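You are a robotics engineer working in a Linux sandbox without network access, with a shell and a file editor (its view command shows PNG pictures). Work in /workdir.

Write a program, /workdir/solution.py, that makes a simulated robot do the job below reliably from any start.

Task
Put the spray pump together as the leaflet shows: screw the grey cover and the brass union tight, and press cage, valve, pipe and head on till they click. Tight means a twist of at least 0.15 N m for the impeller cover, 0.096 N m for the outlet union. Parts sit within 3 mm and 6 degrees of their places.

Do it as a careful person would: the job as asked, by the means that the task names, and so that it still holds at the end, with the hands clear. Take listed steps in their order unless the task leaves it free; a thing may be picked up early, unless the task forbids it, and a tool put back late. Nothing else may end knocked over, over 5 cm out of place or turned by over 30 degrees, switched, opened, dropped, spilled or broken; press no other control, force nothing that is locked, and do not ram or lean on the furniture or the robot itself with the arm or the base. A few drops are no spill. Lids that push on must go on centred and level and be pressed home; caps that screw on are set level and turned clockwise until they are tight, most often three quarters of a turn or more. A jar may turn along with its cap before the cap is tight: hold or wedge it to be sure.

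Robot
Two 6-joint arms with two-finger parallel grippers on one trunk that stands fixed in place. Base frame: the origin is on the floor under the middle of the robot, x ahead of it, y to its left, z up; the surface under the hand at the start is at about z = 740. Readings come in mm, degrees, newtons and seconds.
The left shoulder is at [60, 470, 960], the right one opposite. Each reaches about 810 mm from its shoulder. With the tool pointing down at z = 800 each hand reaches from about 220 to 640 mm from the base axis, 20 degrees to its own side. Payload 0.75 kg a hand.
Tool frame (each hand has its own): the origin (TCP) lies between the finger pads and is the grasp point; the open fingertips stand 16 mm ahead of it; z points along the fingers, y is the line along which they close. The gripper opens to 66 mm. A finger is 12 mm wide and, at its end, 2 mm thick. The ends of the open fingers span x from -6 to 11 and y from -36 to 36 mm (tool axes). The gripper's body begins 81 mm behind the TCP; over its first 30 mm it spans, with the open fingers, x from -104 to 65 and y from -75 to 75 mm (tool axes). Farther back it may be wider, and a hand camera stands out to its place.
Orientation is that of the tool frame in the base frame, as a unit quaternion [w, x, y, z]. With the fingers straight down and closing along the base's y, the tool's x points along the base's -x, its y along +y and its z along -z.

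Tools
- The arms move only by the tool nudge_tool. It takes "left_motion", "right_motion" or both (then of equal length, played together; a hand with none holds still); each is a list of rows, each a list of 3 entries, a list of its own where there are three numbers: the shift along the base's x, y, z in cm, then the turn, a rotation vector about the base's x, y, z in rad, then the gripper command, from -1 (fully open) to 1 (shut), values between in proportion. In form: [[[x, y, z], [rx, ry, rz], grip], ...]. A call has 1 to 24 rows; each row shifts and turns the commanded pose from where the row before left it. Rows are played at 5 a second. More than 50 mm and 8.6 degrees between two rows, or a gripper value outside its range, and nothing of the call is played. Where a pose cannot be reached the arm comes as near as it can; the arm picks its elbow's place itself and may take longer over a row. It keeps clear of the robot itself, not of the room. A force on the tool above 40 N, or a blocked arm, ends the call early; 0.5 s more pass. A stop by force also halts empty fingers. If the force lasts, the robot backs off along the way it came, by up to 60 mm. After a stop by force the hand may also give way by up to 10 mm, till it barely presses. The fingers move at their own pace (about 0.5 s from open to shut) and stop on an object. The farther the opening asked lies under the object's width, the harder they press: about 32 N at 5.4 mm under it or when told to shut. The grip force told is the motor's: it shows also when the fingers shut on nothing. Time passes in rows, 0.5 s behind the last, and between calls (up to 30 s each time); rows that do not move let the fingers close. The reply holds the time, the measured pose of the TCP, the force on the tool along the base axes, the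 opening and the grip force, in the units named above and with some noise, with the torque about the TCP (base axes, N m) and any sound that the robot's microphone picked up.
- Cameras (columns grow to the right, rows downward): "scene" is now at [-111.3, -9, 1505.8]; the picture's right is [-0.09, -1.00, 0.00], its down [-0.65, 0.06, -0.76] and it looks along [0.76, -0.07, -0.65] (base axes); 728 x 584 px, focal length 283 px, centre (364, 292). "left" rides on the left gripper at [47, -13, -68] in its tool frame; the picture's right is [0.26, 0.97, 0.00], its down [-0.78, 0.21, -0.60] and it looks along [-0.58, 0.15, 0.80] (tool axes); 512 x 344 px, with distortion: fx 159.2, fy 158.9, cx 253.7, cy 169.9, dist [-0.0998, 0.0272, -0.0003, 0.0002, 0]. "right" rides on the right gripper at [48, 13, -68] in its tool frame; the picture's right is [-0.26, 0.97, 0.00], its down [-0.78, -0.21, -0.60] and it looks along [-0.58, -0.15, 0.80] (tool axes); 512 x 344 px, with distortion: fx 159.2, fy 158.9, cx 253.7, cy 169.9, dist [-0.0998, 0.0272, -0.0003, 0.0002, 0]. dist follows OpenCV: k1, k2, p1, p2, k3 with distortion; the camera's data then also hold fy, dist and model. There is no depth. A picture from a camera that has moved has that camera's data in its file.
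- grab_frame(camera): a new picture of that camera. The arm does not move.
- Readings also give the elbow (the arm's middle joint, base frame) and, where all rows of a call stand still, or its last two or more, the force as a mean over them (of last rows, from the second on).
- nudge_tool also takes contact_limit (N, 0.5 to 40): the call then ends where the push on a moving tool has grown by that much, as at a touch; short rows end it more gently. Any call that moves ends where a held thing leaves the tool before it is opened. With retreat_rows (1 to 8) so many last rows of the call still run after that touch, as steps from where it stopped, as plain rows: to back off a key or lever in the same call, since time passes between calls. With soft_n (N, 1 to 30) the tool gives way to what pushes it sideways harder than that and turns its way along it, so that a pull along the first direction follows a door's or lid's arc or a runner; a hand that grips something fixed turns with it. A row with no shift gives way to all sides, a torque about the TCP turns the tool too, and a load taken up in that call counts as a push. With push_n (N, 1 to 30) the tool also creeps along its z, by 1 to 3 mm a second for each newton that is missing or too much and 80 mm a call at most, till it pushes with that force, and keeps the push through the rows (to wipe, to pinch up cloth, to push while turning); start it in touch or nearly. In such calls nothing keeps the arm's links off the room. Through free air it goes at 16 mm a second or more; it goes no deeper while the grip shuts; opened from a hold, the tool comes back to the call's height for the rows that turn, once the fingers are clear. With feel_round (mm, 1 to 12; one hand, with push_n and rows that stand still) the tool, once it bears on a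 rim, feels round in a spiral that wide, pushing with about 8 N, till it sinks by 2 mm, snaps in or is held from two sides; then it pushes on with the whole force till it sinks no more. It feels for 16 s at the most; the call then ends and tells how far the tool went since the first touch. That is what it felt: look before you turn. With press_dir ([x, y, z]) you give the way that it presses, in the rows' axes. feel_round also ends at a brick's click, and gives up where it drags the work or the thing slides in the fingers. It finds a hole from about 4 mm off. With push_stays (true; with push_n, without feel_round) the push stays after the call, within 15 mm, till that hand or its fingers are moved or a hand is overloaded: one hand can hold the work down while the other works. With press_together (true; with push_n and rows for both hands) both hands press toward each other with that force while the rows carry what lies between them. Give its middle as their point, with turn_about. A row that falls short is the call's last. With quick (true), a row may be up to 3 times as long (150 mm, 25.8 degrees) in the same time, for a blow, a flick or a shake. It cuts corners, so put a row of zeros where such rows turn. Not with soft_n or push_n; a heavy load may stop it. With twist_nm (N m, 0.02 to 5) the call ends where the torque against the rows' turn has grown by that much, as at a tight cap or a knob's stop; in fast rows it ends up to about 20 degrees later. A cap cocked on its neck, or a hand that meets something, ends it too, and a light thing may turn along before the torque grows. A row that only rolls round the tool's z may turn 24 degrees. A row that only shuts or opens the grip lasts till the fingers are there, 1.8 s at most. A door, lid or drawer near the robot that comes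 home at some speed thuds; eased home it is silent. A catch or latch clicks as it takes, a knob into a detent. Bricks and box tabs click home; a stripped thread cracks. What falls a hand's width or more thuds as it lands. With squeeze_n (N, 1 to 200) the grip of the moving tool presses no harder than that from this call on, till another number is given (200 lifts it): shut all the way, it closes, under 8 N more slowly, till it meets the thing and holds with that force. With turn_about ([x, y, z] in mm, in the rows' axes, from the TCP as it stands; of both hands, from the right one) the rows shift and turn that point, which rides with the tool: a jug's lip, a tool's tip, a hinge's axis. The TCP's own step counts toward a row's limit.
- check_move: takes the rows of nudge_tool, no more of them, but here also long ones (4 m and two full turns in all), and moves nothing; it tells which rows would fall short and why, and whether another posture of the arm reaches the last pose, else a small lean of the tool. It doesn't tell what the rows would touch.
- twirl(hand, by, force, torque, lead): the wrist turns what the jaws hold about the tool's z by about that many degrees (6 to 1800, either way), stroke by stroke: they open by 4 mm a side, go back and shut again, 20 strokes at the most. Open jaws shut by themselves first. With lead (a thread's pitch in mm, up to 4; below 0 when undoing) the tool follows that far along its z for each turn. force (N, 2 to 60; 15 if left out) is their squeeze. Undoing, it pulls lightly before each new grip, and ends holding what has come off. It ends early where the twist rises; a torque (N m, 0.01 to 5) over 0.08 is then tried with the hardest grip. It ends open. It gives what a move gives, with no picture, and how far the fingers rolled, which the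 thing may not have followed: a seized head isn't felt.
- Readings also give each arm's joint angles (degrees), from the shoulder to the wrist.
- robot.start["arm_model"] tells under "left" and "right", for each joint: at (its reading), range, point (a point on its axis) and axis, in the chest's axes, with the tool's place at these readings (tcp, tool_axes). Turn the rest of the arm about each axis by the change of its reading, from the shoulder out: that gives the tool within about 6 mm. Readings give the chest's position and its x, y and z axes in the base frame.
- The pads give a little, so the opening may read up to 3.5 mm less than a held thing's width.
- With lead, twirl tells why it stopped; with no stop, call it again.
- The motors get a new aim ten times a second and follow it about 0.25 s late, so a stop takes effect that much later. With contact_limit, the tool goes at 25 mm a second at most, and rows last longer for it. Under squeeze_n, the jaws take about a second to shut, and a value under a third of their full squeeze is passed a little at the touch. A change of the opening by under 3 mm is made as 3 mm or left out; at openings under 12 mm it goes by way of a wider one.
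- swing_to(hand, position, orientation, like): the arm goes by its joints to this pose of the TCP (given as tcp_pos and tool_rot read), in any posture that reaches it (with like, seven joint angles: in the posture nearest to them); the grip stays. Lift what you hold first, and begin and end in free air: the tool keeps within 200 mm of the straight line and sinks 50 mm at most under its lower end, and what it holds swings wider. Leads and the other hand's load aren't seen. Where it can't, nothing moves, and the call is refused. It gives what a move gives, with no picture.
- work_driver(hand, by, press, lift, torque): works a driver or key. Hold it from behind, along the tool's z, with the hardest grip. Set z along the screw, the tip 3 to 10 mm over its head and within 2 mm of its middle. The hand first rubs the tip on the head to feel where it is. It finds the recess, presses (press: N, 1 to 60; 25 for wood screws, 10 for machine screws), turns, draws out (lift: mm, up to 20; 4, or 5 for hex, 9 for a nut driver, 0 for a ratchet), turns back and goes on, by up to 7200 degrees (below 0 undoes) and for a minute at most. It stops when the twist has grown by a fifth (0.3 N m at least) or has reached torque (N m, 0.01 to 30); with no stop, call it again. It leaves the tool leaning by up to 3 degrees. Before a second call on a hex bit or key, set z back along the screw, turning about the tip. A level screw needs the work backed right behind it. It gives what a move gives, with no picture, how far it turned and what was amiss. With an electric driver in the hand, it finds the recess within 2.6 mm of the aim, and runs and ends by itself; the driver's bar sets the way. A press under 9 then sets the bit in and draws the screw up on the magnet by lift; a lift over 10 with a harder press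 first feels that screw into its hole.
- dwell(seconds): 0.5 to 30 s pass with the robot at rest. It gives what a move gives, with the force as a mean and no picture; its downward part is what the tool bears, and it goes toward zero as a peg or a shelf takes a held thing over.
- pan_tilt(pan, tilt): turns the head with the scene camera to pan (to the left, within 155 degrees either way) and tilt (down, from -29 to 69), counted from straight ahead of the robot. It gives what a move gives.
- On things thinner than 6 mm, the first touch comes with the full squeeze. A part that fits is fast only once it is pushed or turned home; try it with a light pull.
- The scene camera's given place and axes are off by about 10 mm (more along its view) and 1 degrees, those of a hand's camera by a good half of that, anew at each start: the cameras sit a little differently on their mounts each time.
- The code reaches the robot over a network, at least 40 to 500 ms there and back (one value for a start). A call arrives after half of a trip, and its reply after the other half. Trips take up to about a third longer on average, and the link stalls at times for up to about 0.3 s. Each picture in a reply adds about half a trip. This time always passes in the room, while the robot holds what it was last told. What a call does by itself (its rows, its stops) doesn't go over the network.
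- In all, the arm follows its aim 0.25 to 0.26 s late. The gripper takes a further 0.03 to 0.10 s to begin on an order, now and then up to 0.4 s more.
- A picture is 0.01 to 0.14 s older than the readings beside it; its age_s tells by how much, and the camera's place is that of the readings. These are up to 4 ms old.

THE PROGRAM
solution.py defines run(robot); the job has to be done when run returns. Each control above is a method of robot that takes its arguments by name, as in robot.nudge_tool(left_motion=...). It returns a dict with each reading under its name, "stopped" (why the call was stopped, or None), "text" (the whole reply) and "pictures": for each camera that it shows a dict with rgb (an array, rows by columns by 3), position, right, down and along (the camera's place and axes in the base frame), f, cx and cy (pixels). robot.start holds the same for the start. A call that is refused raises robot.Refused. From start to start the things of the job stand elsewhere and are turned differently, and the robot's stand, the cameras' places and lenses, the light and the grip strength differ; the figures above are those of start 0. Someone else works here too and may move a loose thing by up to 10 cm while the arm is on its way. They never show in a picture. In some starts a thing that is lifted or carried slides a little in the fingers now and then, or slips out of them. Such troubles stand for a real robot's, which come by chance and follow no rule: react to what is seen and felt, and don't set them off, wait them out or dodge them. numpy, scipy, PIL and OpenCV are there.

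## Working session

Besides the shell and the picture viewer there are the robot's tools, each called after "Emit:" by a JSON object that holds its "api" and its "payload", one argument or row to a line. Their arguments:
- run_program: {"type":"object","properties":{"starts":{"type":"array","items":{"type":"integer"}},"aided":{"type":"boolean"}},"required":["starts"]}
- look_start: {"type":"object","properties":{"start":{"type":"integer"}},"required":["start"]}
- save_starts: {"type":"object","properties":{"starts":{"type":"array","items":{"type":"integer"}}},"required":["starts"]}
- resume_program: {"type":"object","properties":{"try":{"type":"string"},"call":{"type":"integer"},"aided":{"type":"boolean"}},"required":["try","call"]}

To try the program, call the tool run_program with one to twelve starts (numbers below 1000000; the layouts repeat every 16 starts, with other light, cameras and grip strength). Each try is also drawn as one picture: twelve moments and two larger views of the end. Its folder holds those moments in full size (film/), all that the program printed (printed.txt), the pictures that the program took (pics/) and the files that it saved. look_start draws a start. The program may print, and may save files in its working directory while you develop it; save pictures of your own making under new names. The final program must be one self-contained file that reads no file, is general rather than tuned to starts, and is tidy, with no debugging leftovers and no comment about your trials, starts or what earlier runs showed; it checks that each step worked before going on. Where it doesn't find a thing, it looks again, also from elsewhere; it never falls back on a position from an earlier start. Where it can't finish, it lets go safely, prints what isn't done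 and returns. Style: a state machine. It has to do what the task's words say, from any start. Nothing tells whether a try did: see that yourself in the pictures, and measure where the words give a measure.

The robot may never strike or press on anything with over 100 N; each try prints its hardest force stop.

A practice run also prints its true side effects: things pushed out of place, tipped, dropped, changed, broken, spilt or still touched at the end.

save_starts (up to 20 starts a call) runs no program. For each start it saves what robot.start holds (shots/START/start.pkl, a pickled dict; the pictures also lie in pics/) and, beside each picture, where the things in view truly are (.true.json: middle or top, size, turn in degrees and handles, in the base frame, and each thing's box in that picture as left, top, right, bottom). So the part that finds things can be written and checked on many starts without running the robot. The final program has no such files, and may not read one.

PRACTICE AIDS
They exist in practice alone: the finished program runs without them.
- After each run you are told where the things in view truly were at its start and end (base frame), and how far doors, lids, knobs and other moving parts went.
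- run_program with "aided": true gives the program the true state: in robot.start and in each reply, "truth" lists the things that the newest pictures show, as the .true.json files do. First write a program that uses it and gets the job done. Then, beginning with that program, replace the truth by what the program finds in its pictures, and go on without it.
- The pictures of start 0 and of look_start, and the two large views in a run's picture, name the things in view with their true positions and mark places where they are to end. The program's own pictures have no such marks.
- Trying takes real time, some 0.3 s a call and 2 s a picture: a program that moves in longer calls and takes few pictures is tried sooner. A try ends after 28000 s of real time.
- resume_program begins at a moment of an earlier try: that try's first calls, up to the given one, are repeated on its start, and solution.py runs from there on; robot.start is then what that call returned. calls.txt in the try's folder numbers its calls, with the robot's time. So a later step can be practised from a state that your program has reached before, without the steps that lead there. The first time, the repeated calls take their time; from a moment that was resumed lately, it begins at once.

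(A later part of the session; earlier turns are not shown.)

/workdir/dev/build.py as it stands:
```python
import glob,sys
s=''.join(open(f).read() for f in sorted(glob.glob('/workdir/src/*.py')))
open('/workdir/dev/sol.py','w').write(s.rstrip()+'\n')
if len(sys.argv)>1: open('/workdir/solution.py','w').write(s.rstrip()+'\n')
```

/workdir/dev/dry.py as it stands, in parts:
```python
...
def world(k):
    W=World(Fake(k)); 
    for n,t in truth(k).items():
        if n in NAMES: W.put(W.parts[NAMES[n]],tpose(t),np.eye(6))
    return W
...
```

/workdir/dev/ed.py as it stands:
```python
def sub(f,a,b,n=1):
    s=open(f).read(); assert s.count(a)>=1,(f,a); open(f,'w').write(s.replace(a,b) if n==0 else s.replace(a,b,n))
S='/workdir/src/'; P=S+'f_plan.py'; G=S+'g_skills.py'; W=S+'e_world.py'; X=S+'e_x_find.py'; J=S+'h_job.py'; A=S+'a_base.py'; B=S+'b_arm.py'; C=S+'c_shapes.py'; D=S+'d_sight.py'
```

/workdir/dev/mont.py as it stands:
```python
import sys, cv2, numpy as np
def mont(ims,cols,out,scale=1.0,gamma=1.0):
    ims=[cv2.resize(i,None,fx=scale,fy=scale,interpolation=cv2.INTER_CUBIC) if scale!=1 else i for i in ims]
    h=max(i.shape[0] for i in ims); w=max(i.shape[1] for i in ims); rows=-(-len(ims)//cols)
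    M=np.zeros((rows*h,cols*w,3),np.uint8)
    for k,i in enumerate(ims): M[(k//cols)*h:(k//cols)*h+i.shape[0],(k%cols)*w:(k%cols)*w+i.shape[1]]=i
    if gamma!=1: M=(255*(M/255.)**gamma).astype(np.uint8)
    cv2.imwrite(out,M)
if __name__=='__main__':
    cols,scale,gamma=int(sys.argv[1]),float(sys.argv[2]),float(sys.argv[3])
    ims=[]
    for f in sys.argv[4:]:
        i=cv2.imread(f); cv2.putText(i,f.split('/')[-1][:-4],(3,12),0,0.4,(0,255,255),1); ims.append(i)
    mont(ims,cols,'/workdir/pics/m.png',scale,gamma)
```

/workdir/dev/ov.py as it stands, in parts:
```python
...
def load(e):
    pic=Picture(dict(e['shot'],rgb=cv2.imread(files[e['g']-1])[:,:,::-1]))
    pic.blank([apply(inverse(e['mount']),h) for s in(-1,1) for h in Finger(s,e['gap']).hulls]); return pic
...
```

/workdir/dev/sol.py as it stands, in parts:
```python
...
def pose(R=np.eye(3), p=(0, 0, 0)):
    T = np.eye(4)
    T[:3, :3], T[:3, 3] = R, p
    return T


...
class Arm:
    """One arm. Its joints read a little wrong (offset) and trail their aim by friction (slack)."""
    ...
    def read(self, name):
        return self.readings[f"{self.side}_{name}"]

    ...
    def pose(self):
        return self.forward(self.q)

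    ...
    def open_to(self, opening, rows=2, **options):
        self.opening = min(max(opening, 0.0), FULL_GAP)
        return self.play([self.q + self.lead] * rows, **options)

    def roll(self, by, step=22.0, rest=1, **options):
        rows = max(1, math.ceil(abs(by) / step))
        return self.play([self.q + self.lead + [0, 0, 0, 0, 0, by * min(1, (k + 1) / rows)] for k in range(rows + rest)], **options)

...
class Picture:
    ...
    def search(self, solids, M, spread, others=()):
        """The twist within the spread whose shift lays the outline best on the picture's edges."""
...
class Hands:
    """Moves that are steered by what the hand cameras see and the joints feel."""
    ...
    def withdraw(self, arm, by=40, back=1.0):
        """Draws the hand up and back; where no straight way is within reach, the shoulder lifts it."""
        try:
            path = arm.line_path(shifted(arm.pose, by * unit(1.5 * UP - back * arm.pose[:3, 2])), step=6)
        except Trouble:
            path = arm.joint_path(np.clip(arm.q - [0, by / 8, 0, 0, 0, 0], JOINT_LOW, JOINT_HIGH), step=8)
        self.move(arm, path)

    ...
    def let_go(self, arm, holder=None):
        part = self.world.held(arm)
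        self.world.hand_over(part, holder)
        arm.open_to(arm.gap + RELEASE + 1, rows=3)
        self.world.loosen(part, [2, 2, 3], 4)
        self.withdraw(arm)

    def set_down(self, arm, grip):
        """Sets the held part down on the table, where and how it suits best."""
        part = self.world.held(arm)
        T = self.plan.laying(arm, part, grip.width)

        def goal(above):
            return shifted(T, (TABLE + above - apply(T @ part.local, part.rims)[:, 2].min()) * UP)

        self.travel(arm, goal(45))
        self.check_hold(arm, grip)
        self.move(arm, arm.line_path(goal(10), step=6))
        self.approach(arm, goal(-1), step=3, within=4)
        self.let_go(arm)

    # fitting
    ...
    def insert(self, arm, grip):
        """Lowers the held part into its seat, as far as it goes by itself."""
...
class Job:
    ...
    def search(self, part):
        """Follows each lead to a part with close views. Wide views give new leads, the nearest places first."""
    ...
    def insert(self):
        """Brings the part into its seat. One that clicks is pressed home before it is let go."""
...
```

```bash
cd /workdir; for s in 053_start33 053_start49; do sed -n '/INSERT seal/,/ASSESS seal/p' runs/$s/log.txt | grep "held\|LOCATE\|touch" | head -6 | cut -c1-130; done; cd dev; python3 - <<'E'
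import pickle,glob,re,numpy as np
np.set_printoptions(precision=1,suppress=True)
for d in sorted(glob.glob('../runs/05[346]_*')):
    txt=open(d+'/log.txt').read(); m=re.search(r'\[(\d+)\] INSERT seal.*?\[(\d+)\] LOCATE seal',txt,re.S)
    if not m or 'TROUBLE' in m[0]: continue
    n=int(m[2]); T=[e for e in pickle.load(open(d+'/trace.pkl','rb')) if n-2<=e['n']<=n]
    h=re.findall(r'held gap.*?est\[([^\]]*)\]/(\d+) true\[([^\]]*)\]/(\d+) pad\[([^\]]*)\]',m[0])[-1]
    o=T[-2]; w=T[-1]; y=o['p0'][:3,1]
    print(d[8:11],d[-2:],'true z',h[2].split()[2],h[3],'pad z',h[4].split()[2],'open dy %.1f'%((o['p1'][:3,3]-o['p0'][:3,3])@y),'F',o['F'],'up %.0f Fz %.1f'%(w['p1'][2,3]-w['p0'][2,3],w['F'][2]))
E
```

```text
[184]   held gap 3.7 F -2.1 est[-1.2 -9.6 92.4]/6 true[-0.7 -8.6 93.2]/7 pad[ 6.6 21.7  5.4] axis[  0.   4. -57.] seal 0.72/65/0.7
[206]   touch F [-1.3  0.3  5.3] short by [ 0.4 -0.5  3.2]
[207]   held gap 3.7 F 5.3 est[-0.1 -0.4 59.8]/7 true[ 0.3 -0.6 60.2]/9 pad[ 6.6 22.   4.9] axis[ -1.   4. -57.] seal 0.86/48/0.6 
[210] LOCATE seal t=426 cpu=66
[287]   held gap 7.9 F -3.5 est[-8.2 -7.5 96. ]/11 true[-0.4 -6.6 92.2]/16 pad[  6.7 -19.4   1.3] axis[  5.  -4. -57.] seal 0.70/6
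[289]   held gap 7.9 F -6.3 est[ -9.   -8.8 129.9]/12 true[ -0.4  -6.6 125.2]/16 pad[  6.8 -19.3  -0.1] axis[  5.  -3. -57.] seal 
[170]   held gap 4.0 F -2.4 est[  3.1 -10.   91.3]/5 true[ 3.3 -8.6 92.2]/8 pad[ 6.7 21.7  6.6] axis[ -0.   4. -57.] seal 0.74/64/
[190]   touch F [-3.   3.7  5.2] short by [-0.1  0.3  2.5]
[191]   held gap 4.0 F 5.2 est[ 0.5  0.1 59.4]/5 true[ 0.3  1.4 60.2]/8 pad[ 6.6 21.7  5.6] axis[ -0.   4. -57.] seal 0.82/41/1.0 
[194] LOCATE seal t=347 cpu=53
[217]   held gap 3.7 F 0.1 est[ 4.6 -6.2 92.2]/9 true[ 4.8 -6.4 90.2]/9 pad[-21.    7.9   3. ] axis[ -2. -10. -56.] seal 0.63/65/1
[229]   touch F [-4.9  6.1  8.3] short by [-1.1 -0.2  3.4]
053 33 true z 60.2 9 pad z 4.9 open dy 3.0 F [-0.2  0.6  2.7] up 39 Fz -3.3
053 39 true z 60.2 8 pad z 6.3 open dy 1.3 F [ 1.3 -1.1 -1.4] up 38 Fz -2.0
053 40 true z 62.2 5 pad z 3.3 open dy 1.7 F [-0.3 -0.5  3.1] up 34 Fz -2.2
053 45 true z 60.2 9 pad z 7.2 open dy 0.9 F [-1.5  1.3  1.4] up 40 Fz -1.7
053 48 true z 60.2 8 pad z 6.6 open dy 2.0 F [-0.3  0.5  2.8] up 35 Fz -2.0
053 49 true z 60.2 8 pad z 5.6 open dy 4.1 F [ 0.  -0.8  2.7] up 27 Fz -6.5
053 51 true z 60.2 8 pad z 5.2 open dy 3.1 F [-0.9  1.8 -0.1] up 37 Fz -2.6
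053 54 true z 61.2 7 pad z 5.4 open dy 2.8 F [ 0.9 -1.2  3.6] up 38 Fz -1.2
053 58 true z 60.2 9 pad z 7.7 open dy 1.7 F [ 0.5 -0.7  0. ] up 37 Fz -2.4
053 61 true z 60.2 4 pad z 6.2 open dy 0.4 F [-1.6  0.9  0.4] up 35 Fz -2.2
053 62 true z 60.2 6 pad z 6.5 open dy 1.6 F [-0.9  2.6 -0.7] up 37 Fz -1.7
053 63 true z 60.2 6 pad z 6.2 open dy -1.4 F [-1.8  1.2 -0.6] up 39 Fz -1.8
054 33 true z 60.2 7 pad z 5.5 open dy 2.2 F [-2.6  2.5  0.4] up 38 Fz -2.3
054 45 true z 60.2 11 pad z 7.6 open dy 3.1 F [-0.2  2.2  2.3] up 39 Fz -1.9
054 51 true z 60.2 8 pad z 4.5 open dy 2.7 F [ 1.8 -2.1  1.5] up 37 Fz -2.4
054 63 true z 60.2 9 pad z 5.9 open dy 1.5 F [ 0.2 -0.9 -0.5] up 38 Fz -1.8
054 66 true z 62.2 5 pad z 3.8 open dy 4.2 F [ 1.2 -3.5  4.5] up 33 Fz -6.5
054 68 true z 60.2 8 pad z 6.7 open dy 0.1 F [-2.9  4.1 -0.3] up 40 Fz -2.8
054 69 true z 60.2 9 pad z 7.5 open dy 1.8 F [-1.   0.9  0.8] up 38 Fz -2.9
054 71 true z 60.2 7 pad z 6.5 open dy 3.2 F [ 0.6 -1.2  3.3] up 35 Fz -2.3
054 72 true z 60.2 8 pad z 5.6 open dy 3.4 F [-2.5  3.3  0.4] up 35 Fz -2.0
054 73 true z 61.2 8 pad z 6.7 open dy 2.5 F [ 0.5 -0.7  1.3] up 39 Fz -2.2
054 75 true z 60.2 8 pad z 6.6 open dy 2.4 F [-0.7  0.2  3.8] up 36 Fz -2.6
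054 76 true z 61.2 9 pad z 5.5 open dy 3.5 F [-0.3  1.6  2.5] up 36 Fz -2.8
056 45 true z 60.2 9 pad z 6.2 open dy 2.7 F [ 1.1 -2.3  3.6] up 34 Fz -1.5
056 63 true z 61.2 8 pad z 6.5 open dy 3.4 F [1.1 0.2 2.6] up 40 Fz -1.8
056 64 true z 60.2 8 pad z 7.7 open dy 3.3 F [0.1 0.8 3.8] up 37 Fz -2.3
056 65 true z 60.2 6 pad z 3.2 open dy 3.0 F [ 1.6 -1.6  4.3] up 38 Fz -2.4
056 70 true z 61.2 7 pad z 5. open dy 2.0 F [ 0.8 -1.7  3.4] up 39 Fz -3.4
056 74 true z 60.2 10 pad z 6.3 open dy 3.2 F [-1.2  1.9  0.1] up 40 Fz -2.2
056 77 true z 60.2 8 pad z 4.6 open dy 0.5 F [ 0.5 -0.4  0.4] up 35 Fz -1.7
056 78 true z 61.2 7 pad z 4.4 open dy 4.1 F [-1.4  5.5 -0.4] up 39 Fz -1.8
056 79 true z 63.2 12 pad z 2.1 open dy -0.3 F [ 0.7 -0.6 -0.8] up 35 Fz -2.1
056 82 true z 60.2 10 pad z 8.9 open dy 2.9 F [-0.2 -0.4  3.5] up 38 Fz -2.5
056 84 true z 60.2 8 pad z 5.1 open dy 3.9 F [-0.1 -0.8  3.2] up 39 Fz -1.9
```

```bash
cd /workdir; cat > dev/x_wedge.py <<'E'
from viz import *
import pickle,os
def run(robot):
    s=os.getcwd().split('start')[-1]; run,n={'66':('054_start66',205),'49':('053_start49',193)}[s]
    e=next(e for e in pickle.load(open('/workdir/runs/%s/trace.pkl'%run,'rb')) if e['n']==n)
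    H=Hands.__new__(Hands); a=Arm(robot,'left',dict(robot.start)); a.command,a.droop=e['c0'],e['droop']; a.way=np.ones(6)
    def say(w):
        r=robot.grab_frame(camera='left'); t={t['name']:t for t in r['truth']}
        print(w,a.pose[:3,3].round(1),np.array(a.read('wrist_force')),*[(t[k]['centre'],t[k]['tilt']) for k in('pump body','seal ring') if k in t])
    say(e['who']); a.open_to(a.gap+10,rows=3); say('open')
    mode=open('/workdir/dev/mode.txt').read().strip()
    H.withdraw(a,14); say('up')
    for k in range(4):
        if a.push>-4: break
        for by in (8,-16,8): a.roll(by,8,0)
        say('jiggle')
        H.withdraw(a,4); say('up')
    H.withdraw(a,30); say('out')
E
echo a > dev/mode.txt; cat > solution.py <<'E'
import sys; sys.path.insert(0,'/workdir/dev')
import x_wedge
def run(robot): x_wedge.run(robot)
E
```

```text
(no output)
```

Emit:
{"api": "resume_program", "payload": {
  "try": "054_start66",
  "call": 204,
  "aided": true
}}

```text
start 66: the program ran to its end; ended at 370 s after 19 calls; force stops 0; side effects: none; picture: runs/061_start66/film.png
truly, at the start (base frame, mm): pump body middle [534.0, -98.0, 771.0], turned -13.0 degrees; impeller middle [450.0, 46.0, 754.0], turned -44.0 degrees; seal ring middle [517.0, 186.0, 763.0], turned -90.0 degrees; coarse filter ring middle [590.0, 167.0, 756.0], turned 61.0 degrees; fine filter ring middle [462.0, 111.0, 752.0], turned 84.0 degrees; impeller cover middle [466.0, 287.0, 767.0], turned 172.0 degrees; filter cage middle [583.0, 266.0, 765.0], turned 172.0 degrees; outlet union middle [502.0, -256.0, 762.0], turned -158.0 degrees; check valve middle [492.0, -316.0, 760.0], turned -91.0 degrees; riser pipe middle [591.0, -215.0, 783.0], turned -87.0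 degrees; spray head middle [591.0, -319.0, 764.0], turned 89.0 degrees; riser board middle [555.0, -255.0, 750.0], turned -87.0 degrees; filter board middle [559.0, 186.0, 752.0], turned -90.0 degrees
truly, at the end (base frame, mm): pump body middle [302.0, 3.0, 771.0], turned -89.0 degrees; impeller middle [301.0, 26.0, 781.0], turned -179.0 degrees; seal ring middle [303.0, 13.0, 801.0], turned -122.0 degrees; coarse filter ring middle [590.0, 163.0, 756.0], turned 61.0 degrees; fine filter ring middle [397.0, 172.0, 746.0], turned 87.0 degrees; impeller cover middle [466.0, 287.0, 766.0], turned 170.0 degrees; filter cage middle [584.0, 263.0, 765.0], turned 172.0 degrees; outlet union middle [502.0, -256.0, 762.0], turned -158.0 degrees; check valve middle [492.0, -316.0, 760.0], turned -91.0 degrees; riser pipe middle [591.0, -215.0, 783.0], turned -87.0 degrees; spray head middle [591.0, -319.0, 764.0], turned 89.0 degrees; riser board middle [555.0, -255.0, 750.0], turned -87.0 degrees; filter board middle [559.0, 182.0, 752.0], turned -90.0 degrees
open_to<let_go [323.6  23.9 818.4] [-0.2 -3.   2.1] ([303.0, -3.0, 771.0], 0) ([301.0, 20.0, 803.0], 5)
open [327.7  25.9 818.7] [ 1.5 -2.4  5.3] ([302.0, -3.0, 771.0], 0) ([301.0, 20.0, 803.0], 5)
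up [325.5  27.1 824.8] [ 0.7 -0.8 -6.6] ([303.0, -1.0, 777.0], 6) ([299.0, 20.0, 810.0], 10)
jiggle [327.3  25.3 828.6] [ 1.6 -2.3 -4.8] ([304.0, -1.0, 778.0], 6) ([301.0, 19.0, 811.0], 10)
up [327.9  24.5 834.3] [ 2.2 -2.4 -6.1] ([305.0, -1.0, 783.0], 7) ([301.0, 18.0, 817.0], 11)
jiggle [328.1  21.9 842. ] [-1.   0.4 -1.3] ([302.0, 3.0, 771.0], 0) ([303.0, 13.0, 801.0], 21)
up [329.5  20.  852.6] [-0.7  0.5 -1.5] ([302.0, 3.0, 771.0], 0) ([303.0, 13.0, 801.0], 21)
out [329.4  18.5 889.8] [ 0.7 -0.2 -2.3] ([302.0, 3.0, 771.0], 0) ([303.0, 13.0, 801.0], 21)
```

Emit:
{"api": "resume_program", "payload": {
  "try": "053_start49",
  "call": 192,
  "aided": true
}}

```text
start 49: the program ran to its end; ended at 360 s after 19 calls; force stops 0; side effects: none; picture: runs/062_start49/film.png
truly, at the start (base frame, mm): pump body middle [547.0, -74.0, 771.0], turned -175.0 degrees; impeller middle [515.0, 83.0, 774.0], turned 177.0 degrees; seal ring middle [524.0, 199.0, 763.0], turned -94.0 degrees; coarse filter ring middle [650.0, 69.0, 753.0], turned 165.0 degrees; fine filter ring middle [635.0, 195.0, 755.0], turned 24.0 degrees; impeller cover middle [541.0, 310.0, 769.0], turned 59.0 degrees; filter cage middle [625.0, 271.0, 765.0], turned -77.0 degrees; outlet union middle [535.0, -162.0, 753.0], turned 172.0 degrees; check valve middle [510.0, -345.0, 751.0], turned -75.0 degrees; riser pipe middle [597.0, -211.0, 783.0], turned -90.0 degrees; spray head middle [562.0, -307.0, 764.0], turned -83.0 degrees; riser board middle [559.0, -249.0, 750.0], turned -90.0 degrees; filter board middle [565.0, 196.0, 752.0], turned -94.0 degrees
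truly, at the end (base frame, mm): pump body middle [311.0, 9.0, 771.0], turned -86.0 degrees; impeller middle [310.0, 30.0, 781.0], turned 166.0 degrees; seal ring middle [310.0, 30.0, 794.0], turned -154.0 degrees; coarse filter ring middle [649.0, 69.0, 753.0], turned 167.0 degrees; fine filter ring middle [633.0, 195.0, 755.0], turned 24.0 degrees; impeller cover middle [539.0, 311.0, 769.0], turned 59.0 degrees; filter cage middle [624.0, 272.0, 765.0], turned -77.0 degrees; outlet union middle [535.0, -162.0, 753.0], turned 172.0 degrees; check valve middle [510.0, -345.0, 751.0], turned -75.0 degrees; riser pipe middle [597.0, -211.0, 783.0], turned -90.0 degrees; spray head middle [562.0, -307.0, 764.0], turned -83.0 degrees; riser board middle [559.0, -249.0, 750.0], turned -90.0 degrees; filter board middle [564.0, 195.0, 752.0], turned -93.0 degrees
open_to<let_go [326.1  31.8 818. ] [ 0.4 -0.6  0.2] ([307.0, -1.0, 771.0], 0) ([305.0, 22.0, 802.0], 8)
open [329.4  34.5 818.7] [ 1.1 -1.3  2.3] ([307.0, -1.0, 771.0], 0) ([305.0, 22.0, 802.0], 7)
up [327.2  38.3 821.2] [ 0.7  0.1 -6.7] ([305.0, 4.0, 773.0], 2) ([303.0, 26.0, 804.0], 9)
jiggle [328.2  36.4 825.1] [ 0.8 -1.2 -5.1] ([308.0, 3.0, 776.0], 4) ([304.0, 24.0, 808.0], 11)
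up [327.9  37.9 828.3] [ 0.6 -0.9 -6.4] ([307.0, 6.0, 778.0], 5) ([304.0, 25.0, 810.0], 12)
jiggle [329.7  33.5 838. ] [ 1.5 -3.3 -1.9] ([311.0, 9.0, 771.0], 0) ([310.0, 30.0, 794.0], 0)
up [330.6  33.  847. ] [ 1.1  1.3 -2.4] ([311.0, 9.0, 771.0], 0) ([310.0, 30.0, 794.0], 0)
out [330.6  31.  882.9] [ 1.2 -1.3 -2.1] ([311.0, 9.0, 771.0], 0) ([310.0, 30.0, 794.0], 0)
```

```bash
cd /workdir/dev; python3 - <<'E'
from ed import *
sub(G,"""        self.world.loosen(part, [2, 2, 3], 4)
        self.withdraw(arm)

""","""        self.world.loosen(part, [2, 2, 3], 4)
        if part.name == "seal":
            self.work_loose(arm)
        self.withdraw(arm)

    def work_loose(self, arm):
        \"\"\"Lifts a little. A fingertip that is wedged between seal and neck would lift the body, so it is rocked free.\"\"\"
        self.withdraw(arm, 13)
        for _ in range(6):
            if arm.push > -4:
                break
            for by in (10, -20, 20, -20, 10):
                arm.roll(by, 10, rest=0)
            self.world.loosen(self.body, [3, 3, 0], 2)
            self.withdraw(arm, 2)

""")
s=open('x_wedge.py').read()
a=s.index("    H.withdraw(a,14)"); b=s.index("    H.withdraw(a,30)")
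s=s[:a]+"""    class Wd:
        def loosen(s,*a): say('rocked')
    H.world=Wd(); H.body=None; H.work_loose(a); say('loose')
"""+s[b:]
open('x_wedge.py','w').write(s)
E
cd ..; python3 dev/build.py
```

```text
(no output)
```

Emit:
{"api": "resume_program", "payload": {
  "try": "054_start66",
  "call": 204,
  "aided": true
}}

```text
start 66: the program ran to its end; ended at 367 s after 14 calls; force stops 0; side effects: none; picture: runs/063_start66/film.png
truly, at the start (base frame, mm): pump body middle [534.0, -98.0, 771.0], turned -13.0 degrees; impeller middle [450.0, 46.0, 754.0], turned -44.0 degrees; seal ring middle [517.0, 186.0, 763.0], turned -90.0 degrees; coarse filter ring middle [590.0, 167.0, 756.0], turned 61.0 degrees; fine filter ring middle [462.0, 111.0, 752.0], turned 84.0 degrees; impeller cover middle [466.0, 287.0, 767.0], turned 172.0 degrees; filter cage middle [583.0, 266.0, 765.0], turned 172.0 degrees; outlet union middle [502.0, -256.0, 762.0], turned -158.0 degrees; check valve middle [492.0, -316.0, 760.0], turned -91.0 degrees; riser pipe middle [591.0, -215.0, 783.0], turned -87.0 degrees; spray head middle [591.0, -319.0, 764.0], turned 89.0 degrees; riser board middle [555.0, -255.0, 750.0], turned -87.0 degrees; filter board middle [559.0, 186.0, 752.0], turned -90.0 degrees
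truly, at the end (base frame, mm): pump body middle [303.0, 1.0, 771.0], turned -88.0 degrees; impeller middle [302.0, 23.0, 781.0], turned -176.0 degrees; seal ring middle [302.0, 23.0, 794.0], turned -140.0 degrees; coarse filter ring middle [590.0, 163.0, 756.0], turned 61.0 degrees; fine filter ring middle [397.0, 172.0, 746.0], turned 87.0 degrees; impeller cover middle [466.0, 287.0, 766.0], turned 170.0 degrees; filter cage middle [584.0, 263.0, 765.0], turned 172.0 degrees; outlet union middle [502.0, -256.0, 762.0], turned -158.0 degrees; check valve middle [492.0, -316.0, 760.0], turned -91.0 degrees; riser pipe middle [591.0, -215.0, 783.0], turned -87.0 degrees; spray head middle [591.0, -319.0, 764.0], turned 89.0 degrees; riser board middle [555.0, -255.0, 750.0], turned -87.0 degrees; filter board middle [559.0, 182.0, 752.0], turned -90.0 degrees
open_to<let_go [323.6  23.9 818.4] [-0.2 -3.   2.1] ([303.0, -3.0, 771.0], 0) ([301.0, 20.0, 803.0], 5)
open [327.6  25.9 818.7] [ 1.6 -2.4  5.2] ([302.0, -3.0, 771.0], 0) ([301.0, 20.0, 803.0], 5)
rocked [325.9  23.2 832.4] [ 0.5 -2.1 -2.2] ([303.0, 1.0, 771.0], 0) ([302.0, 23.0, 794.0], 0)
loose [326.1  22.4 840.3] [-0.1  0.5 -1.5] ([303.0, 1.0, 771.0], 0) ([302.0, 23.0, 794.0], 0)
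out [324.3  18.6 878.1] [ 1.4 -1.2 -2.4] ([303.0, 1.0, 771.0], 0) ([302.0, 23.0, 794.0], 0)
```

```bash
cd /workdir; cp -r src src_064; python3 dev/build.py x; wc solution.py; python3 -m pyflakes solution.py 2>&1 | head; python3 - <<'E'
import ast,re
s=open('/workdir/solution.py').read(); t=ast.parse(s)
names=[n.name for n in ast.walk(t) if isinstance(n,(ast.FunctionDef,ast.ClassDef))]+[x.id for n in t.body if isinstance(n,ast.Assign) for tg in n.targets for x in ast.walk(tg) if isinstance(x,ast.Name)]
print('unused:',[n for n in set(names) if len(re.findall(r'\b'+n+r'\b',s))<2])
print('longest',max(map(len,s.split('\n'))), re.findall(r'open\(|pickle|truth|import \w+',s))
E
sed -n '1,/^class Finger/p' src/c_shapes.py; cat src/d_sight.py
```

```text
  2068  13423 107276 solution.py
python3.13: No module named pyflakes
unused: []
longest 142 ['import functools', 'import itertools', 'import math', 'import re', 'import namedtuple', 'import cv2', 'import numpy', 'import Rotation', 'open(', 'open(', 'open(', 'open(']


# ------------------------------------------------------------------ shapes

class Solid:
    """An outline of (radius, height) corners, swept round an upright axis or round a rectangle."""

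    HALO = 25

    def __init__(self, outline, x=0.0, half=(0.0, 0.0), sharp=True):
        self.outline, self.sharp = np.array(outline, float), sharp
        self.foot, self.half = np.array([x, 0.0, 0.0]), np.array(half, float)
        (_, self.low), (self.radius, self.high) = self.outline.min(0), self.outline.max(0)
        self.middle = self.foot + UP * (self.low + self.high) / 2
        self.bound = math.hypot(self.radius + norm(half), (self.high - self.low) / 2)
        filled = np.zeros((int((self.high - self.low + 2 * self.HALO) * 4), int((self.radius + self.HALO) * 4)), np.uint8)
        cv2.fillPoly(filled, [np.round((self.outline - [0, self.low - self.HALO]) * 4).astype(np.int32)], 1)
        outside, inside = (cv2.distanceTransform(image, cv2.DIST_L2, 5) for image in (1 - filled, filled))
        self.section = (outside - inside) / 4
        centres, outward = self.ring(16)
        self.rims = np.array([centres + outward * r + UP * z for r, z in self.outline if r > 0])

    def distance(self, points):
        """How far points lie outside the solid, as far as its halo."""
        beyond = np.maximum(np.abs(points[..., :2] - self.foot[:2]) - self.half, 0)
        rows = np.clip((points[..., 2] - self.low + self.HALO) * 4 + 0.5, 0, self.section.shape[0] - 1).astype(int)
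        columns = np.minimum(np.hypot(beyond[..., 0], beyond[..., 1]) * 4 + 0.5, self.section.shape[1] - 1).astype(int)
        return self.section[rows, columns]

    def hides(self, points, eye):
        """Which of the points the solid hides from the eye."""
        rays = unit(eye - points)
        nearest = ((self.middle - points) * rays).sum(1)
        close = (np.linalg.norm(points + rays * nearest[:, None] - self.middle, axis=1) < self.bound) & (nearest > -self.bound)
        steps = np.maximum(nearest[close, None] - self.bound, 0.7) + np.arange(0, 2 * self.bound, 1.2)
        close[close] = (self.distance(points[close, None] + rays[close, None] * steps[..., None]) < -0.4).any(1)
        return close

    def ring(self, count):
        """Centres and outward directions all round the sweep."""
        angles = (np.arange(count) + 0.5) * 2 * np.pi / count
        outward = np.c_[np.cos(angles), np.sin(angles), np.zeros(count)]
        centres = np.sign(outward) * [*self.half, 0]
        if self.half.any():
            along = np.linspace(-0.9, 0.9, 12)[:, None]
            for k, sign in ((0, -1), (0, 1), (1, -1), (1, 1)):
                side = np.eye(3)[k] * sign + 0 * along
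                outward = np.vstack([outward, side])
                centres = np.vstack([centres, side * self.half[k] + along * np.eye(3)[1 - k] * self.half[1 - k]])
        return centres + self.foot, outward

    def edges(self, eye):
        """Points, tangents, outward directions and weights of the contours (1) and creases (0.4) that face the eye."""
        following = np.roll(self.outline, -1, 0)
        runs = unit(following - self.outline)
        normals = np.c_[runs[:, 1], -runs[:, 0]]
        cores = {(i * self.half[0], j * self.half[1], 0) for i in (-1, 1) for j in (-1, 1)}
        found = []
        for k, ((r, z), (r_next, z_next)) in enumerate(zip(self.outline, following)):
            if r == 0:
                continue
            centres, outward = self.ring(16 if r < 8 else 24 if r < 13 else 44)
            points = centres + outward * r + UP * z
            rays = unit(eye - points)
            rays = np.c_[(rays * outward).sum(1), rays[:, 2]]
            before, after = rays @ normals[k - 1], rays @ normals[k]
            bend = runs[k - 1, 0] * runs[k, 1] - runs[k - 1, 1] * runs[k, 0]
            level = max(abs(normals[k - 1, 1]), abs(normals[k, 1])) > 0.95
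            crease = (np.minimum(before, after) > 0.15) & (abs(bend) > (0.5 if level else 0.8))
            away = normals[k - 1] + normals[k]
            found.append((points, np.cross(UP, outward), outward * away[0] + UP * away[1],
                          np.where((before * after < 0) & (bend > 0), 1.0, 0.4 * crease)))
            if z_next - z < 2.5 or r_next == 0:
                continue
            along = np.linspace(0.12, 0.88, max(2, int((z_next - z) / 2.5)))[:, None]
            for core in np.array(list(cores)):
                seen_from = eye - core - self.foot
                cosine = (r - normals[k, 1] / normals[k, 0] * (seen_from[2] - z)) / (norm(seen_from[:2]) + 1e-9)
                for sign in (-1, 1) if abs(cosine) < 1 else ():
                    side = rot_z(heading_of(seen_from) + sign * math.degrees(math.acos(cosine)))[:, 0]
                    run = side * (r_next - r) + UP * (z_next - z)
                    found.append((core + self.foot + side * r + UP * z + along * run, unit(run) + 0 * along,
                                  side + 0 * along, np.full(len(along), float((side * core >= 0).all()))))
        return [np.concatenate(column) for column in zip(*found)]


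def turned(*corners, **options):
    """A solid without a bore, from the corners of its side."""
    return Solid([(0, corners[0][1]), *corners, (0, corners[-1][1])], **options)


def tube(bore, radius, low, high, **options):
    return Solid([(bore, low), (radius, low), (radius, high), (bore, high)], **options)


class Finger:


# ------------------------------------------------------------------ pictures

# Colours as log(red / green) and log(blue / green), taken against those of the table's wood.
TINTS = {"grey": (-0.17, 0.27), "red": (0.7, 0.05), "blue": (-0.8, 0.95), "teal": (-0.85, 0.28), "yellow": (0.05, -1.05)}
SCATTER = np.random.default_rng(0).normal(size=(2400, 6))


def sample(image, pixels):
    flat = np.clip(pixels, -9, 2000).reshape(-1, pixels.shape[-2], 2).astype(np.float32)
    return cv2.remap(image, flat, None, cv2.INTER_LINEAR).reshape(*pixels.shape[:-1], *image.shape[2:])


def grown(mask, by):
    return cv2.dilate(mask, cv2.getStructuringElement(cv2.MORPH_ELLIPSE, (2 * by + 1, 2 * by + 1)))


def window(image, corner, shape):
    """A part of an image, with zeros where it reaches beyond the image."""
    move = np.array([[1, 0, -corner[0]], [0, 1, -corner[1]]], float)
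    return cv2.warpAffine(image, move, (int(shape[1]), int(shape[0])), flags=cv2.INTER_NEAREST)


class Picture:
    """A hand camera's picture, with the means to lay shapes over it. Shapes are posed in the camera's frame."""

    def __init__(self, shot):
        self.focal = np.array([shot["f"], shot.get("fy", shot["f"])])
        self.centre = np.array([shot["cx"], shot["cy"]]) - 0.5
        self.lens = np.array(shot.get("dist", np.zeros(5)))
        self.rgb = cv2.GaussianBlur(shot["rgb"].astype(np.float32), (0, 0), 0.7)
        logs = np.log(self.rgb + 18)
        self.tones = np.dstack([np.sqrt(self.rgb.mean(2) + 18) / 5.5, 1.5 * (logs[..., 0] - logs[..., 1]),
                                1.5 * (logs[..., 2] - logs[..., 1])])
        soft = cv2.GaussianBlur(self.tones, (0, 0), 1.0)
        self.slopes = cv2.Sobel(soft, -1, 1, 0) / 4, cv2.Sobel(soft, -1, 0, 1) / 4
        self.free = np.pad(np.ones(np.array(self.rgb.shape[:2]) - 4, np.float32), 2)
        self.table, self.colour, self.light, self.stains = None, None, None, {}

    def pixels(self, points):
        depth = np.maximum(points[..., 2], 1e-3)
        x, y = np.clip(points[..., 0] / depth, -3, 3), np.clip(points[..., 1] / depth, -3, 3)
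        k1, k2, p1, p2, _ = self.lens
        r = x * x + y * y
        gain = 1 + k1 * r + k2 * r * r
        return np.stack([x * gain + 2 * p1 * x * y + p2 * (r + 2 * x * x),
                         y * gain + p1 * (r + 2 * y * y) + 2 * p2 * x * y], -1) * self.focal + self.centre

    def rays(self, pixels):
        K = np.array([[self.focal[0], 0, self.centre[0]], [0, self.focal[1], self.centre[1]], [0, 0, 1]])
        flat = cv2.undistortPoints(np.array(pixels, float).reshape(-1, 1, 2), K, self.lens)[:, 0]
        return unit(np.c_[flat, np.ones(len(flat))])

    def blank(self, hulls):
        """Leaves out the parts of the picture that convex hulls cover."""
        covered = np.zeros(self.free.shape, np.uint8)
        for hull in hulls:
            flat = np.clip(hull[:, :2] / np.maximum(hull[:, 2:], 2), -30, 30).astype(np.float32)
            corners = cv2.convexHull(flat)[:, 0]
            rim = np.concatenate([np.linspace(a, b, 40) for a, b in zip(corners, np.roll(corners, -1, 0))])
            cv2.fillPoly(covered, [np.round(self.pixels(np.c_[rim, np.ones(len(rim))])).astype(np.int32)], 1)
        self.free[grown(covered, 2) > 0] = 0

    def balance(self, camera):
        """Marks where the picture shows the work area, and takes its colours against the wood there."""
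        height, width = self.free.shape
        grid = np.stack(np.meshgrid(np.arange(1.5, width, 4), np.arange(1.5, height, 4)), -1)
        rays = (self.rays(grid) @ camera[:3, :3].T).reshape(*grid.shape[:2], 3)
        spots = camera[:2, 3] + rays[..., :2] * (BOARD - camera[2, 3]) / np.minimum(rays[..., 2:], -1e-3)
        inside = ((spots > WORK_AREA[0]) & (spots < WORK_AREA[1])).all(-1).astype(np.uint8)
        self.table = cv2.resize(inside, (width, height), interpolation=cv2.INTER_NEAREST) * self.free > 0
        logs = np.log(cv2.GaussianBlur(self.rgb, (0, 0), 0.7) + 3)
        self.colour, self.light = logs[..., [0, 2]] - logs[..., [1]], logs.mean(2)
        colours = self.colour[self.table if self.table.sum() > 2000 else self.free > 0][::7]
        woody = (np.abs(colours - [0.25, -0.4]) < [0.15, 0.25]).all(1)
        self.colour -= np.median(colours[woody] if woody.sum() > 100 else colours, 0)
        woody = ((np.abs(self.colour - [0.06, -0.12]) < [0.14, 0.22]).all(2) * self.free)[..., None]
        self.colour -= cv2.blur(self.colour * woody, (41, 41)) / (cv2.blur(woody, (41, 41))[..., None] + 0.1)

    def stain(self, tint):
        """How much each pixel has of a tint, from 0 to 1."""
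        if tint not in self.stains:
            own = np.array(TINTS[tint], np.float32)
            share = self.colour @ own / (own @ own)
            astray = np.linalg.norm(self.colour - np.clip(share, 0, 1 + norm(own))[..., None] * own, axis=2) / norm(own)
            self.stains[tint] = np.clip((share - 0.2) / 0.4, 0, 1) * np.clip((0.6 - astray) / 0.25, 0, 1)
        return self.stains[tint]

    def silhouette(self, solids, M, margin=6):
        """The mask of solids at pose M in a window round them, and that window's upper left pixel."""
        rims = [np.clip(self.pixels(apply(M, solid.rims)), -300, 800) for solid in solids]
        every = np.concatenate([rim.reshape(-1, 2) for rim in rims])
        corner = np.floor(every.min(0)).astype(int) - margin
        mask = np.zeros((np.ceil(every.max(0)).astype(int) + margin + 1 - corner)[::-1], np.uint8)
        for solid, rim in zip(solids, rims):
            rim = np.round((rim - corner) * 4).astype(np.int32)
            for k in range(len(rim) - 1):
                cv2.fillConvexPoly(mask, cv2.convexHull(rim[k:k + 2].reshape(-1, 2)), 1, shift=2)
            if solid.outline[0, 0] > 0:
                low, high = (cv2.fillConvexPoly(np.zeros_like(mask), cv2.convexHull(end), 1, shift=2) for end in rim[[0, -1]])
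                mask[(low & high) > 0] = 0
        return mask, corner

    def slide(self, stain, solids, M, box):
        """Slides a silhouette about a box of pixels: how well it covers the stain at best, and the shift for that."""
        mask, corner = self.silhouette(solids, M)
        band = grown(mask, 5) - grown(mask, 1)
        size = np.array(mask.shape[::-1])
        reach = np.abs(box - size) // 2 + 5
        pattern = (mask / max(mask.sum(), 1) - band / max(band.sum(), 1)).astype(np.float32)
        scores = cv2.matchTemplate(window(stain, corner - reach, (size + 2 * reach)[::-1]), pattern, cv2.TM_CCORR)
        _, best, _, where = cv2.minMaxLoc(scores)
        return best, where - reach

    def likeness(self, stain, solids, M):
        """How much of the stain a silhouette holds, how much lies round it, and how much lighter it is than that."""
        mask, corner = self.silhouette(solids, M)
        stain, free, light = (window(image, corner, mask.shape) for image in (stain, self.free, self.light))
        inside = (mask > 0) & (free > 0)
        band = (grown(mask, 6) > grown(mask, 2)) & (free > 0)
        if inside.sum() < 10 or band.sum() < 10:
            return 0.0, 0.0, 0.0
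        return stain[inside].mean(), stain[band].mean(), np.median(light[inside]) - np.median(light[band])

    def outline(self, solids, M, others=()):
        """The visible edge points of solids at pose M: places, pixels, normals, their gain for a twist, weights."""
        eye = inverse(M)[:3, 3]
        points, tangents, outward, weights = (np.concatenate(c) for c in zip(*[s.edges(eye) for s in solids if s.sharp]))
        seen = apply(M, points)
        keep = np.nonzero((weights > 0) & (seen[:, 2] > 12) & (sample(self.free, self.pixels(seen)) > 0.99))[0]
        for screens, N in [(solids, M), *others]:
            back = inverse(N)
            for screen in screens:
                if len(keep) and isinstance(screen, Solid):
                    keep = keep[~screen.hides(apply(back, seen[keep]), back[:3, 3])]
        pixels = self.pixels(seen[keep])
        gain = np.stack([(self.pixels(seen[keep] + 0.01 * axis) - pixels) / 0.01 for axis in M[:3, :3].T], -1)
        normals = unit(np.einsum("nij,nj->ni", gain, tangents[keep])[:, ::-1] * [1, -1])
        normals *= np.where(np.einsum("ni,nij,nj->n", normals, gain, outward[keep]) < 0, -1, 1)[:, None]
        gain = np.einsum("ni,nij->nj", normals, gain)
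        return points[keep], pixels, normals, np.c_[gain, np.cross(points[keep], gain)], weights[keep]

    def profile(self, pixels, normals, reach):
        """Steps along the normals, how much the picture changes at each, and how clear an edge peaks there (0 to 1)."""
        steps = np.arange(-reach - 1, reach + 1.01, 0.5)
        across, along = normals[:, None], normals[:, None, ::-1] * [-1, 1]
        probes = pixels[:, None] + across * steps[:, None]
        change = sum(sample(self.tones, probes + 0.6 * across + k * along) - sample(self.tones, probes - 0.6 * across + k * along)
                     for k in (-1, 0, 1)) / 3
        strength = np.linalg.norm(change, axis=2) * (sample(self.free, probes) > 0.99)
        before, at, after = strength[:, :-2], strength[:, 1:-1], strength[:, 2:]
        peaks = (at > before) & (at >= after) & (before > 0) & (after > 0)
        return steps, strength, np.pad(peaks * np.clip((at - 0.025) / 0.08, 0, 1), ((0, 0), (1, 1)))

    def match(self, pixels, normals, reach):
        """How far along each normal the picture's nearest clear edge lies, and how clear it is."""
        steps, strength, clear = self.profile(pixels, normals, reach)
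        merit = (clear > 0) * np.minimum(strength, 0.35) ** 0.7 * np.exp(-0.5 * (steps / (0.6 * reach)) ** 2)
        rows, best = np.arange(len(pixels)), merit[:, 1:-1].argmax(1) + 1
        a, b, c = (strength[rows, best + k] for k in (-1, 0, 1))
        return np.where(clear[rows, best] > 0, steps[best] + 0.25 * (a - c) / np.minimum(a - 2 * b + c, -1e-6), 0), clear[rows, best]

    def search(self, solids, M, spread, others=()):
        """The twist within the spread whose shift lays the outline best on the picture's edges."""
        points, _, normals, gain, weights = self.outline(solids, M, others)
        if len(points) < 8:
            return np.zeros(6)
        variances, axes = np.linalg.eigh(spread[:3, :3])
        axes = axes * np.sqrt(np.maximum(variances, 1e-9))
        counts = 3 * np.sqrt(((gain[:, :3] @ axes) ** 2).mean(0)) / 1.1
        counts = np.round(counts / max(1, (np.prod(2 * counts + 1) / 5000) ** (1 / 3))).astype(int)
        grid = np.stack(np.meshgrid(*[np.arange(-n, n + 1) * 3 / max(n, 1) for n in counts]), -1).reshape(-1, 3)
        grid = grid[np.linalg.norm(grid, axis=1) < 3.3]
        some = slice(None, None, max(1, len(points) // 90))
        pixels = self.pixels(apply(M, points[some] + (grid @ axes.T)[:, None]))
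        slope = sum(sample(self.slopes[k], pixels) * normals[some, k:k + 1] for k in (0, 1))
        edgy = np.where(sample(self.free, pixels) > 0.99, np.minimum(np.linalg.norm(slope, axis=2), 0.15) / 0.15, 0.25)
        merit = edgy @ weights[some] / weights[some].sum() - 0.01 * (grid ** 2).sum(1)
        return spread[:, :3] @ np.linalg.solve(spread[:3, :3], axes @ grid[merit.argmax()])

    def explore(self, solids, M, spread, others, twist):
        """The best of many twists about a first one, each rated by the edges that lie along the outline's normals."""
        _, pixels, normals, gain, weights = self.outline(solids, M @ from_twist(twist), others)
        if len(pixels) < 8:
            return twist
        some = slice(None, None, max(1, len(pixels) // 70))
        steps, _, clear = self.profile(pixels[some], normals[some], 10)
        gain, weights, prior = gain[some], weights[some] / weights[some].sum(), np.linalg.inv(spread + 1e-9 * np.eye(6))
        cloud = np.linalg.cholesky(np.linalg.inv(prior / 1.4 ** 2 + gain.T @ (gain * weights[:, None]) / 2.0 ** 2)).T
        best = twist[None]
        for width, scatter, kept in ((1.3, 1.0, 30), (0.9, 0.3, 10), (0.7, 0.12, 1)):
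            edgy = (clear[:, None] * np.exp(-0.5 * ((steps[:, None] - steps) / width) ** 2)).max(2)
            tries = np.vstack([best, np.resize(best, SCATTER.shape) + scatter * SCATTER @ cloud])
            at = np.clip(((tries - twist) @ gain.T - steps[0]) * 2 + 0.5, 0, len(steps) - 1).astype(int)
            merit = edgy[np.arange(len(gain)), at] @ weights - 0.012 * ((tries @ prior) * tries).sum(1)
            best = tries[np.argsort(-merit)[:kept]]
        return best[0]

    def fit(self, solids, M, spread, others=(), twist=None):
        """Fits solids that are believed at M, within a spread, to the picture's edges."""
        if twist is None:
            twist = self.explore(solids, M, spread, others, self.search(solids, M, spread, others))
        prior = np.zeros((9, 9))
        prior[:6, :6] = np.linalg.inv(spread + 1e-9 * np.eye(6))
        prior[6:, 6:] = np.diag(1 / np.array([0.3, 0.15, 0.15]) ** 2)
        for reach in (2.5, 2, 2, 2):
            _, pixels, normals, gain, weights = self.outline(solids, M @ from_twist(twist), others)
            if len(pixels) < 8:
                return Fit(M, 0.0, 0.0, 0.0, np.zeros((6, 6)), np.zeros(6))
            offsets, clear = self.match(pixels, normals, reach)
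            J, wanted, x = np.c_[gain, weights == 1, normals], offsets + gain @ twist, np.r_[twist, 0, 0, 0]
            for _ in range(4):
                trust = clear * weights / (1 + ((wanted - J @ x) / (0.3 * reach)) ** 2) ** 2 / 0.7 ** 2
                H, pull = J.T @ (J * trust[:, None]), J.T @ (trust * wanted)
                x = np.linalg.solve(H + prior, pull)
            twist = x[:6]
        blur = H[:6, 6:] @ np.linalg.inv((H + prior)[6:, 6:])
        agreement = (clear * (np.abs(wanted - J @ x) < 0.8)) @ weights / weights.sum()
        return Fit(M @ from_twist(twist), agreement, weights.sum(), math.sqrt(twist @ prior[:6, :6] @ twist),
                   H[:6, :6] - blur @ H[6:, :6], pull[:6] - blur @ pull[6:])


Fit = namedtuple("Fit", "pose agreement size surprise information pull")
```

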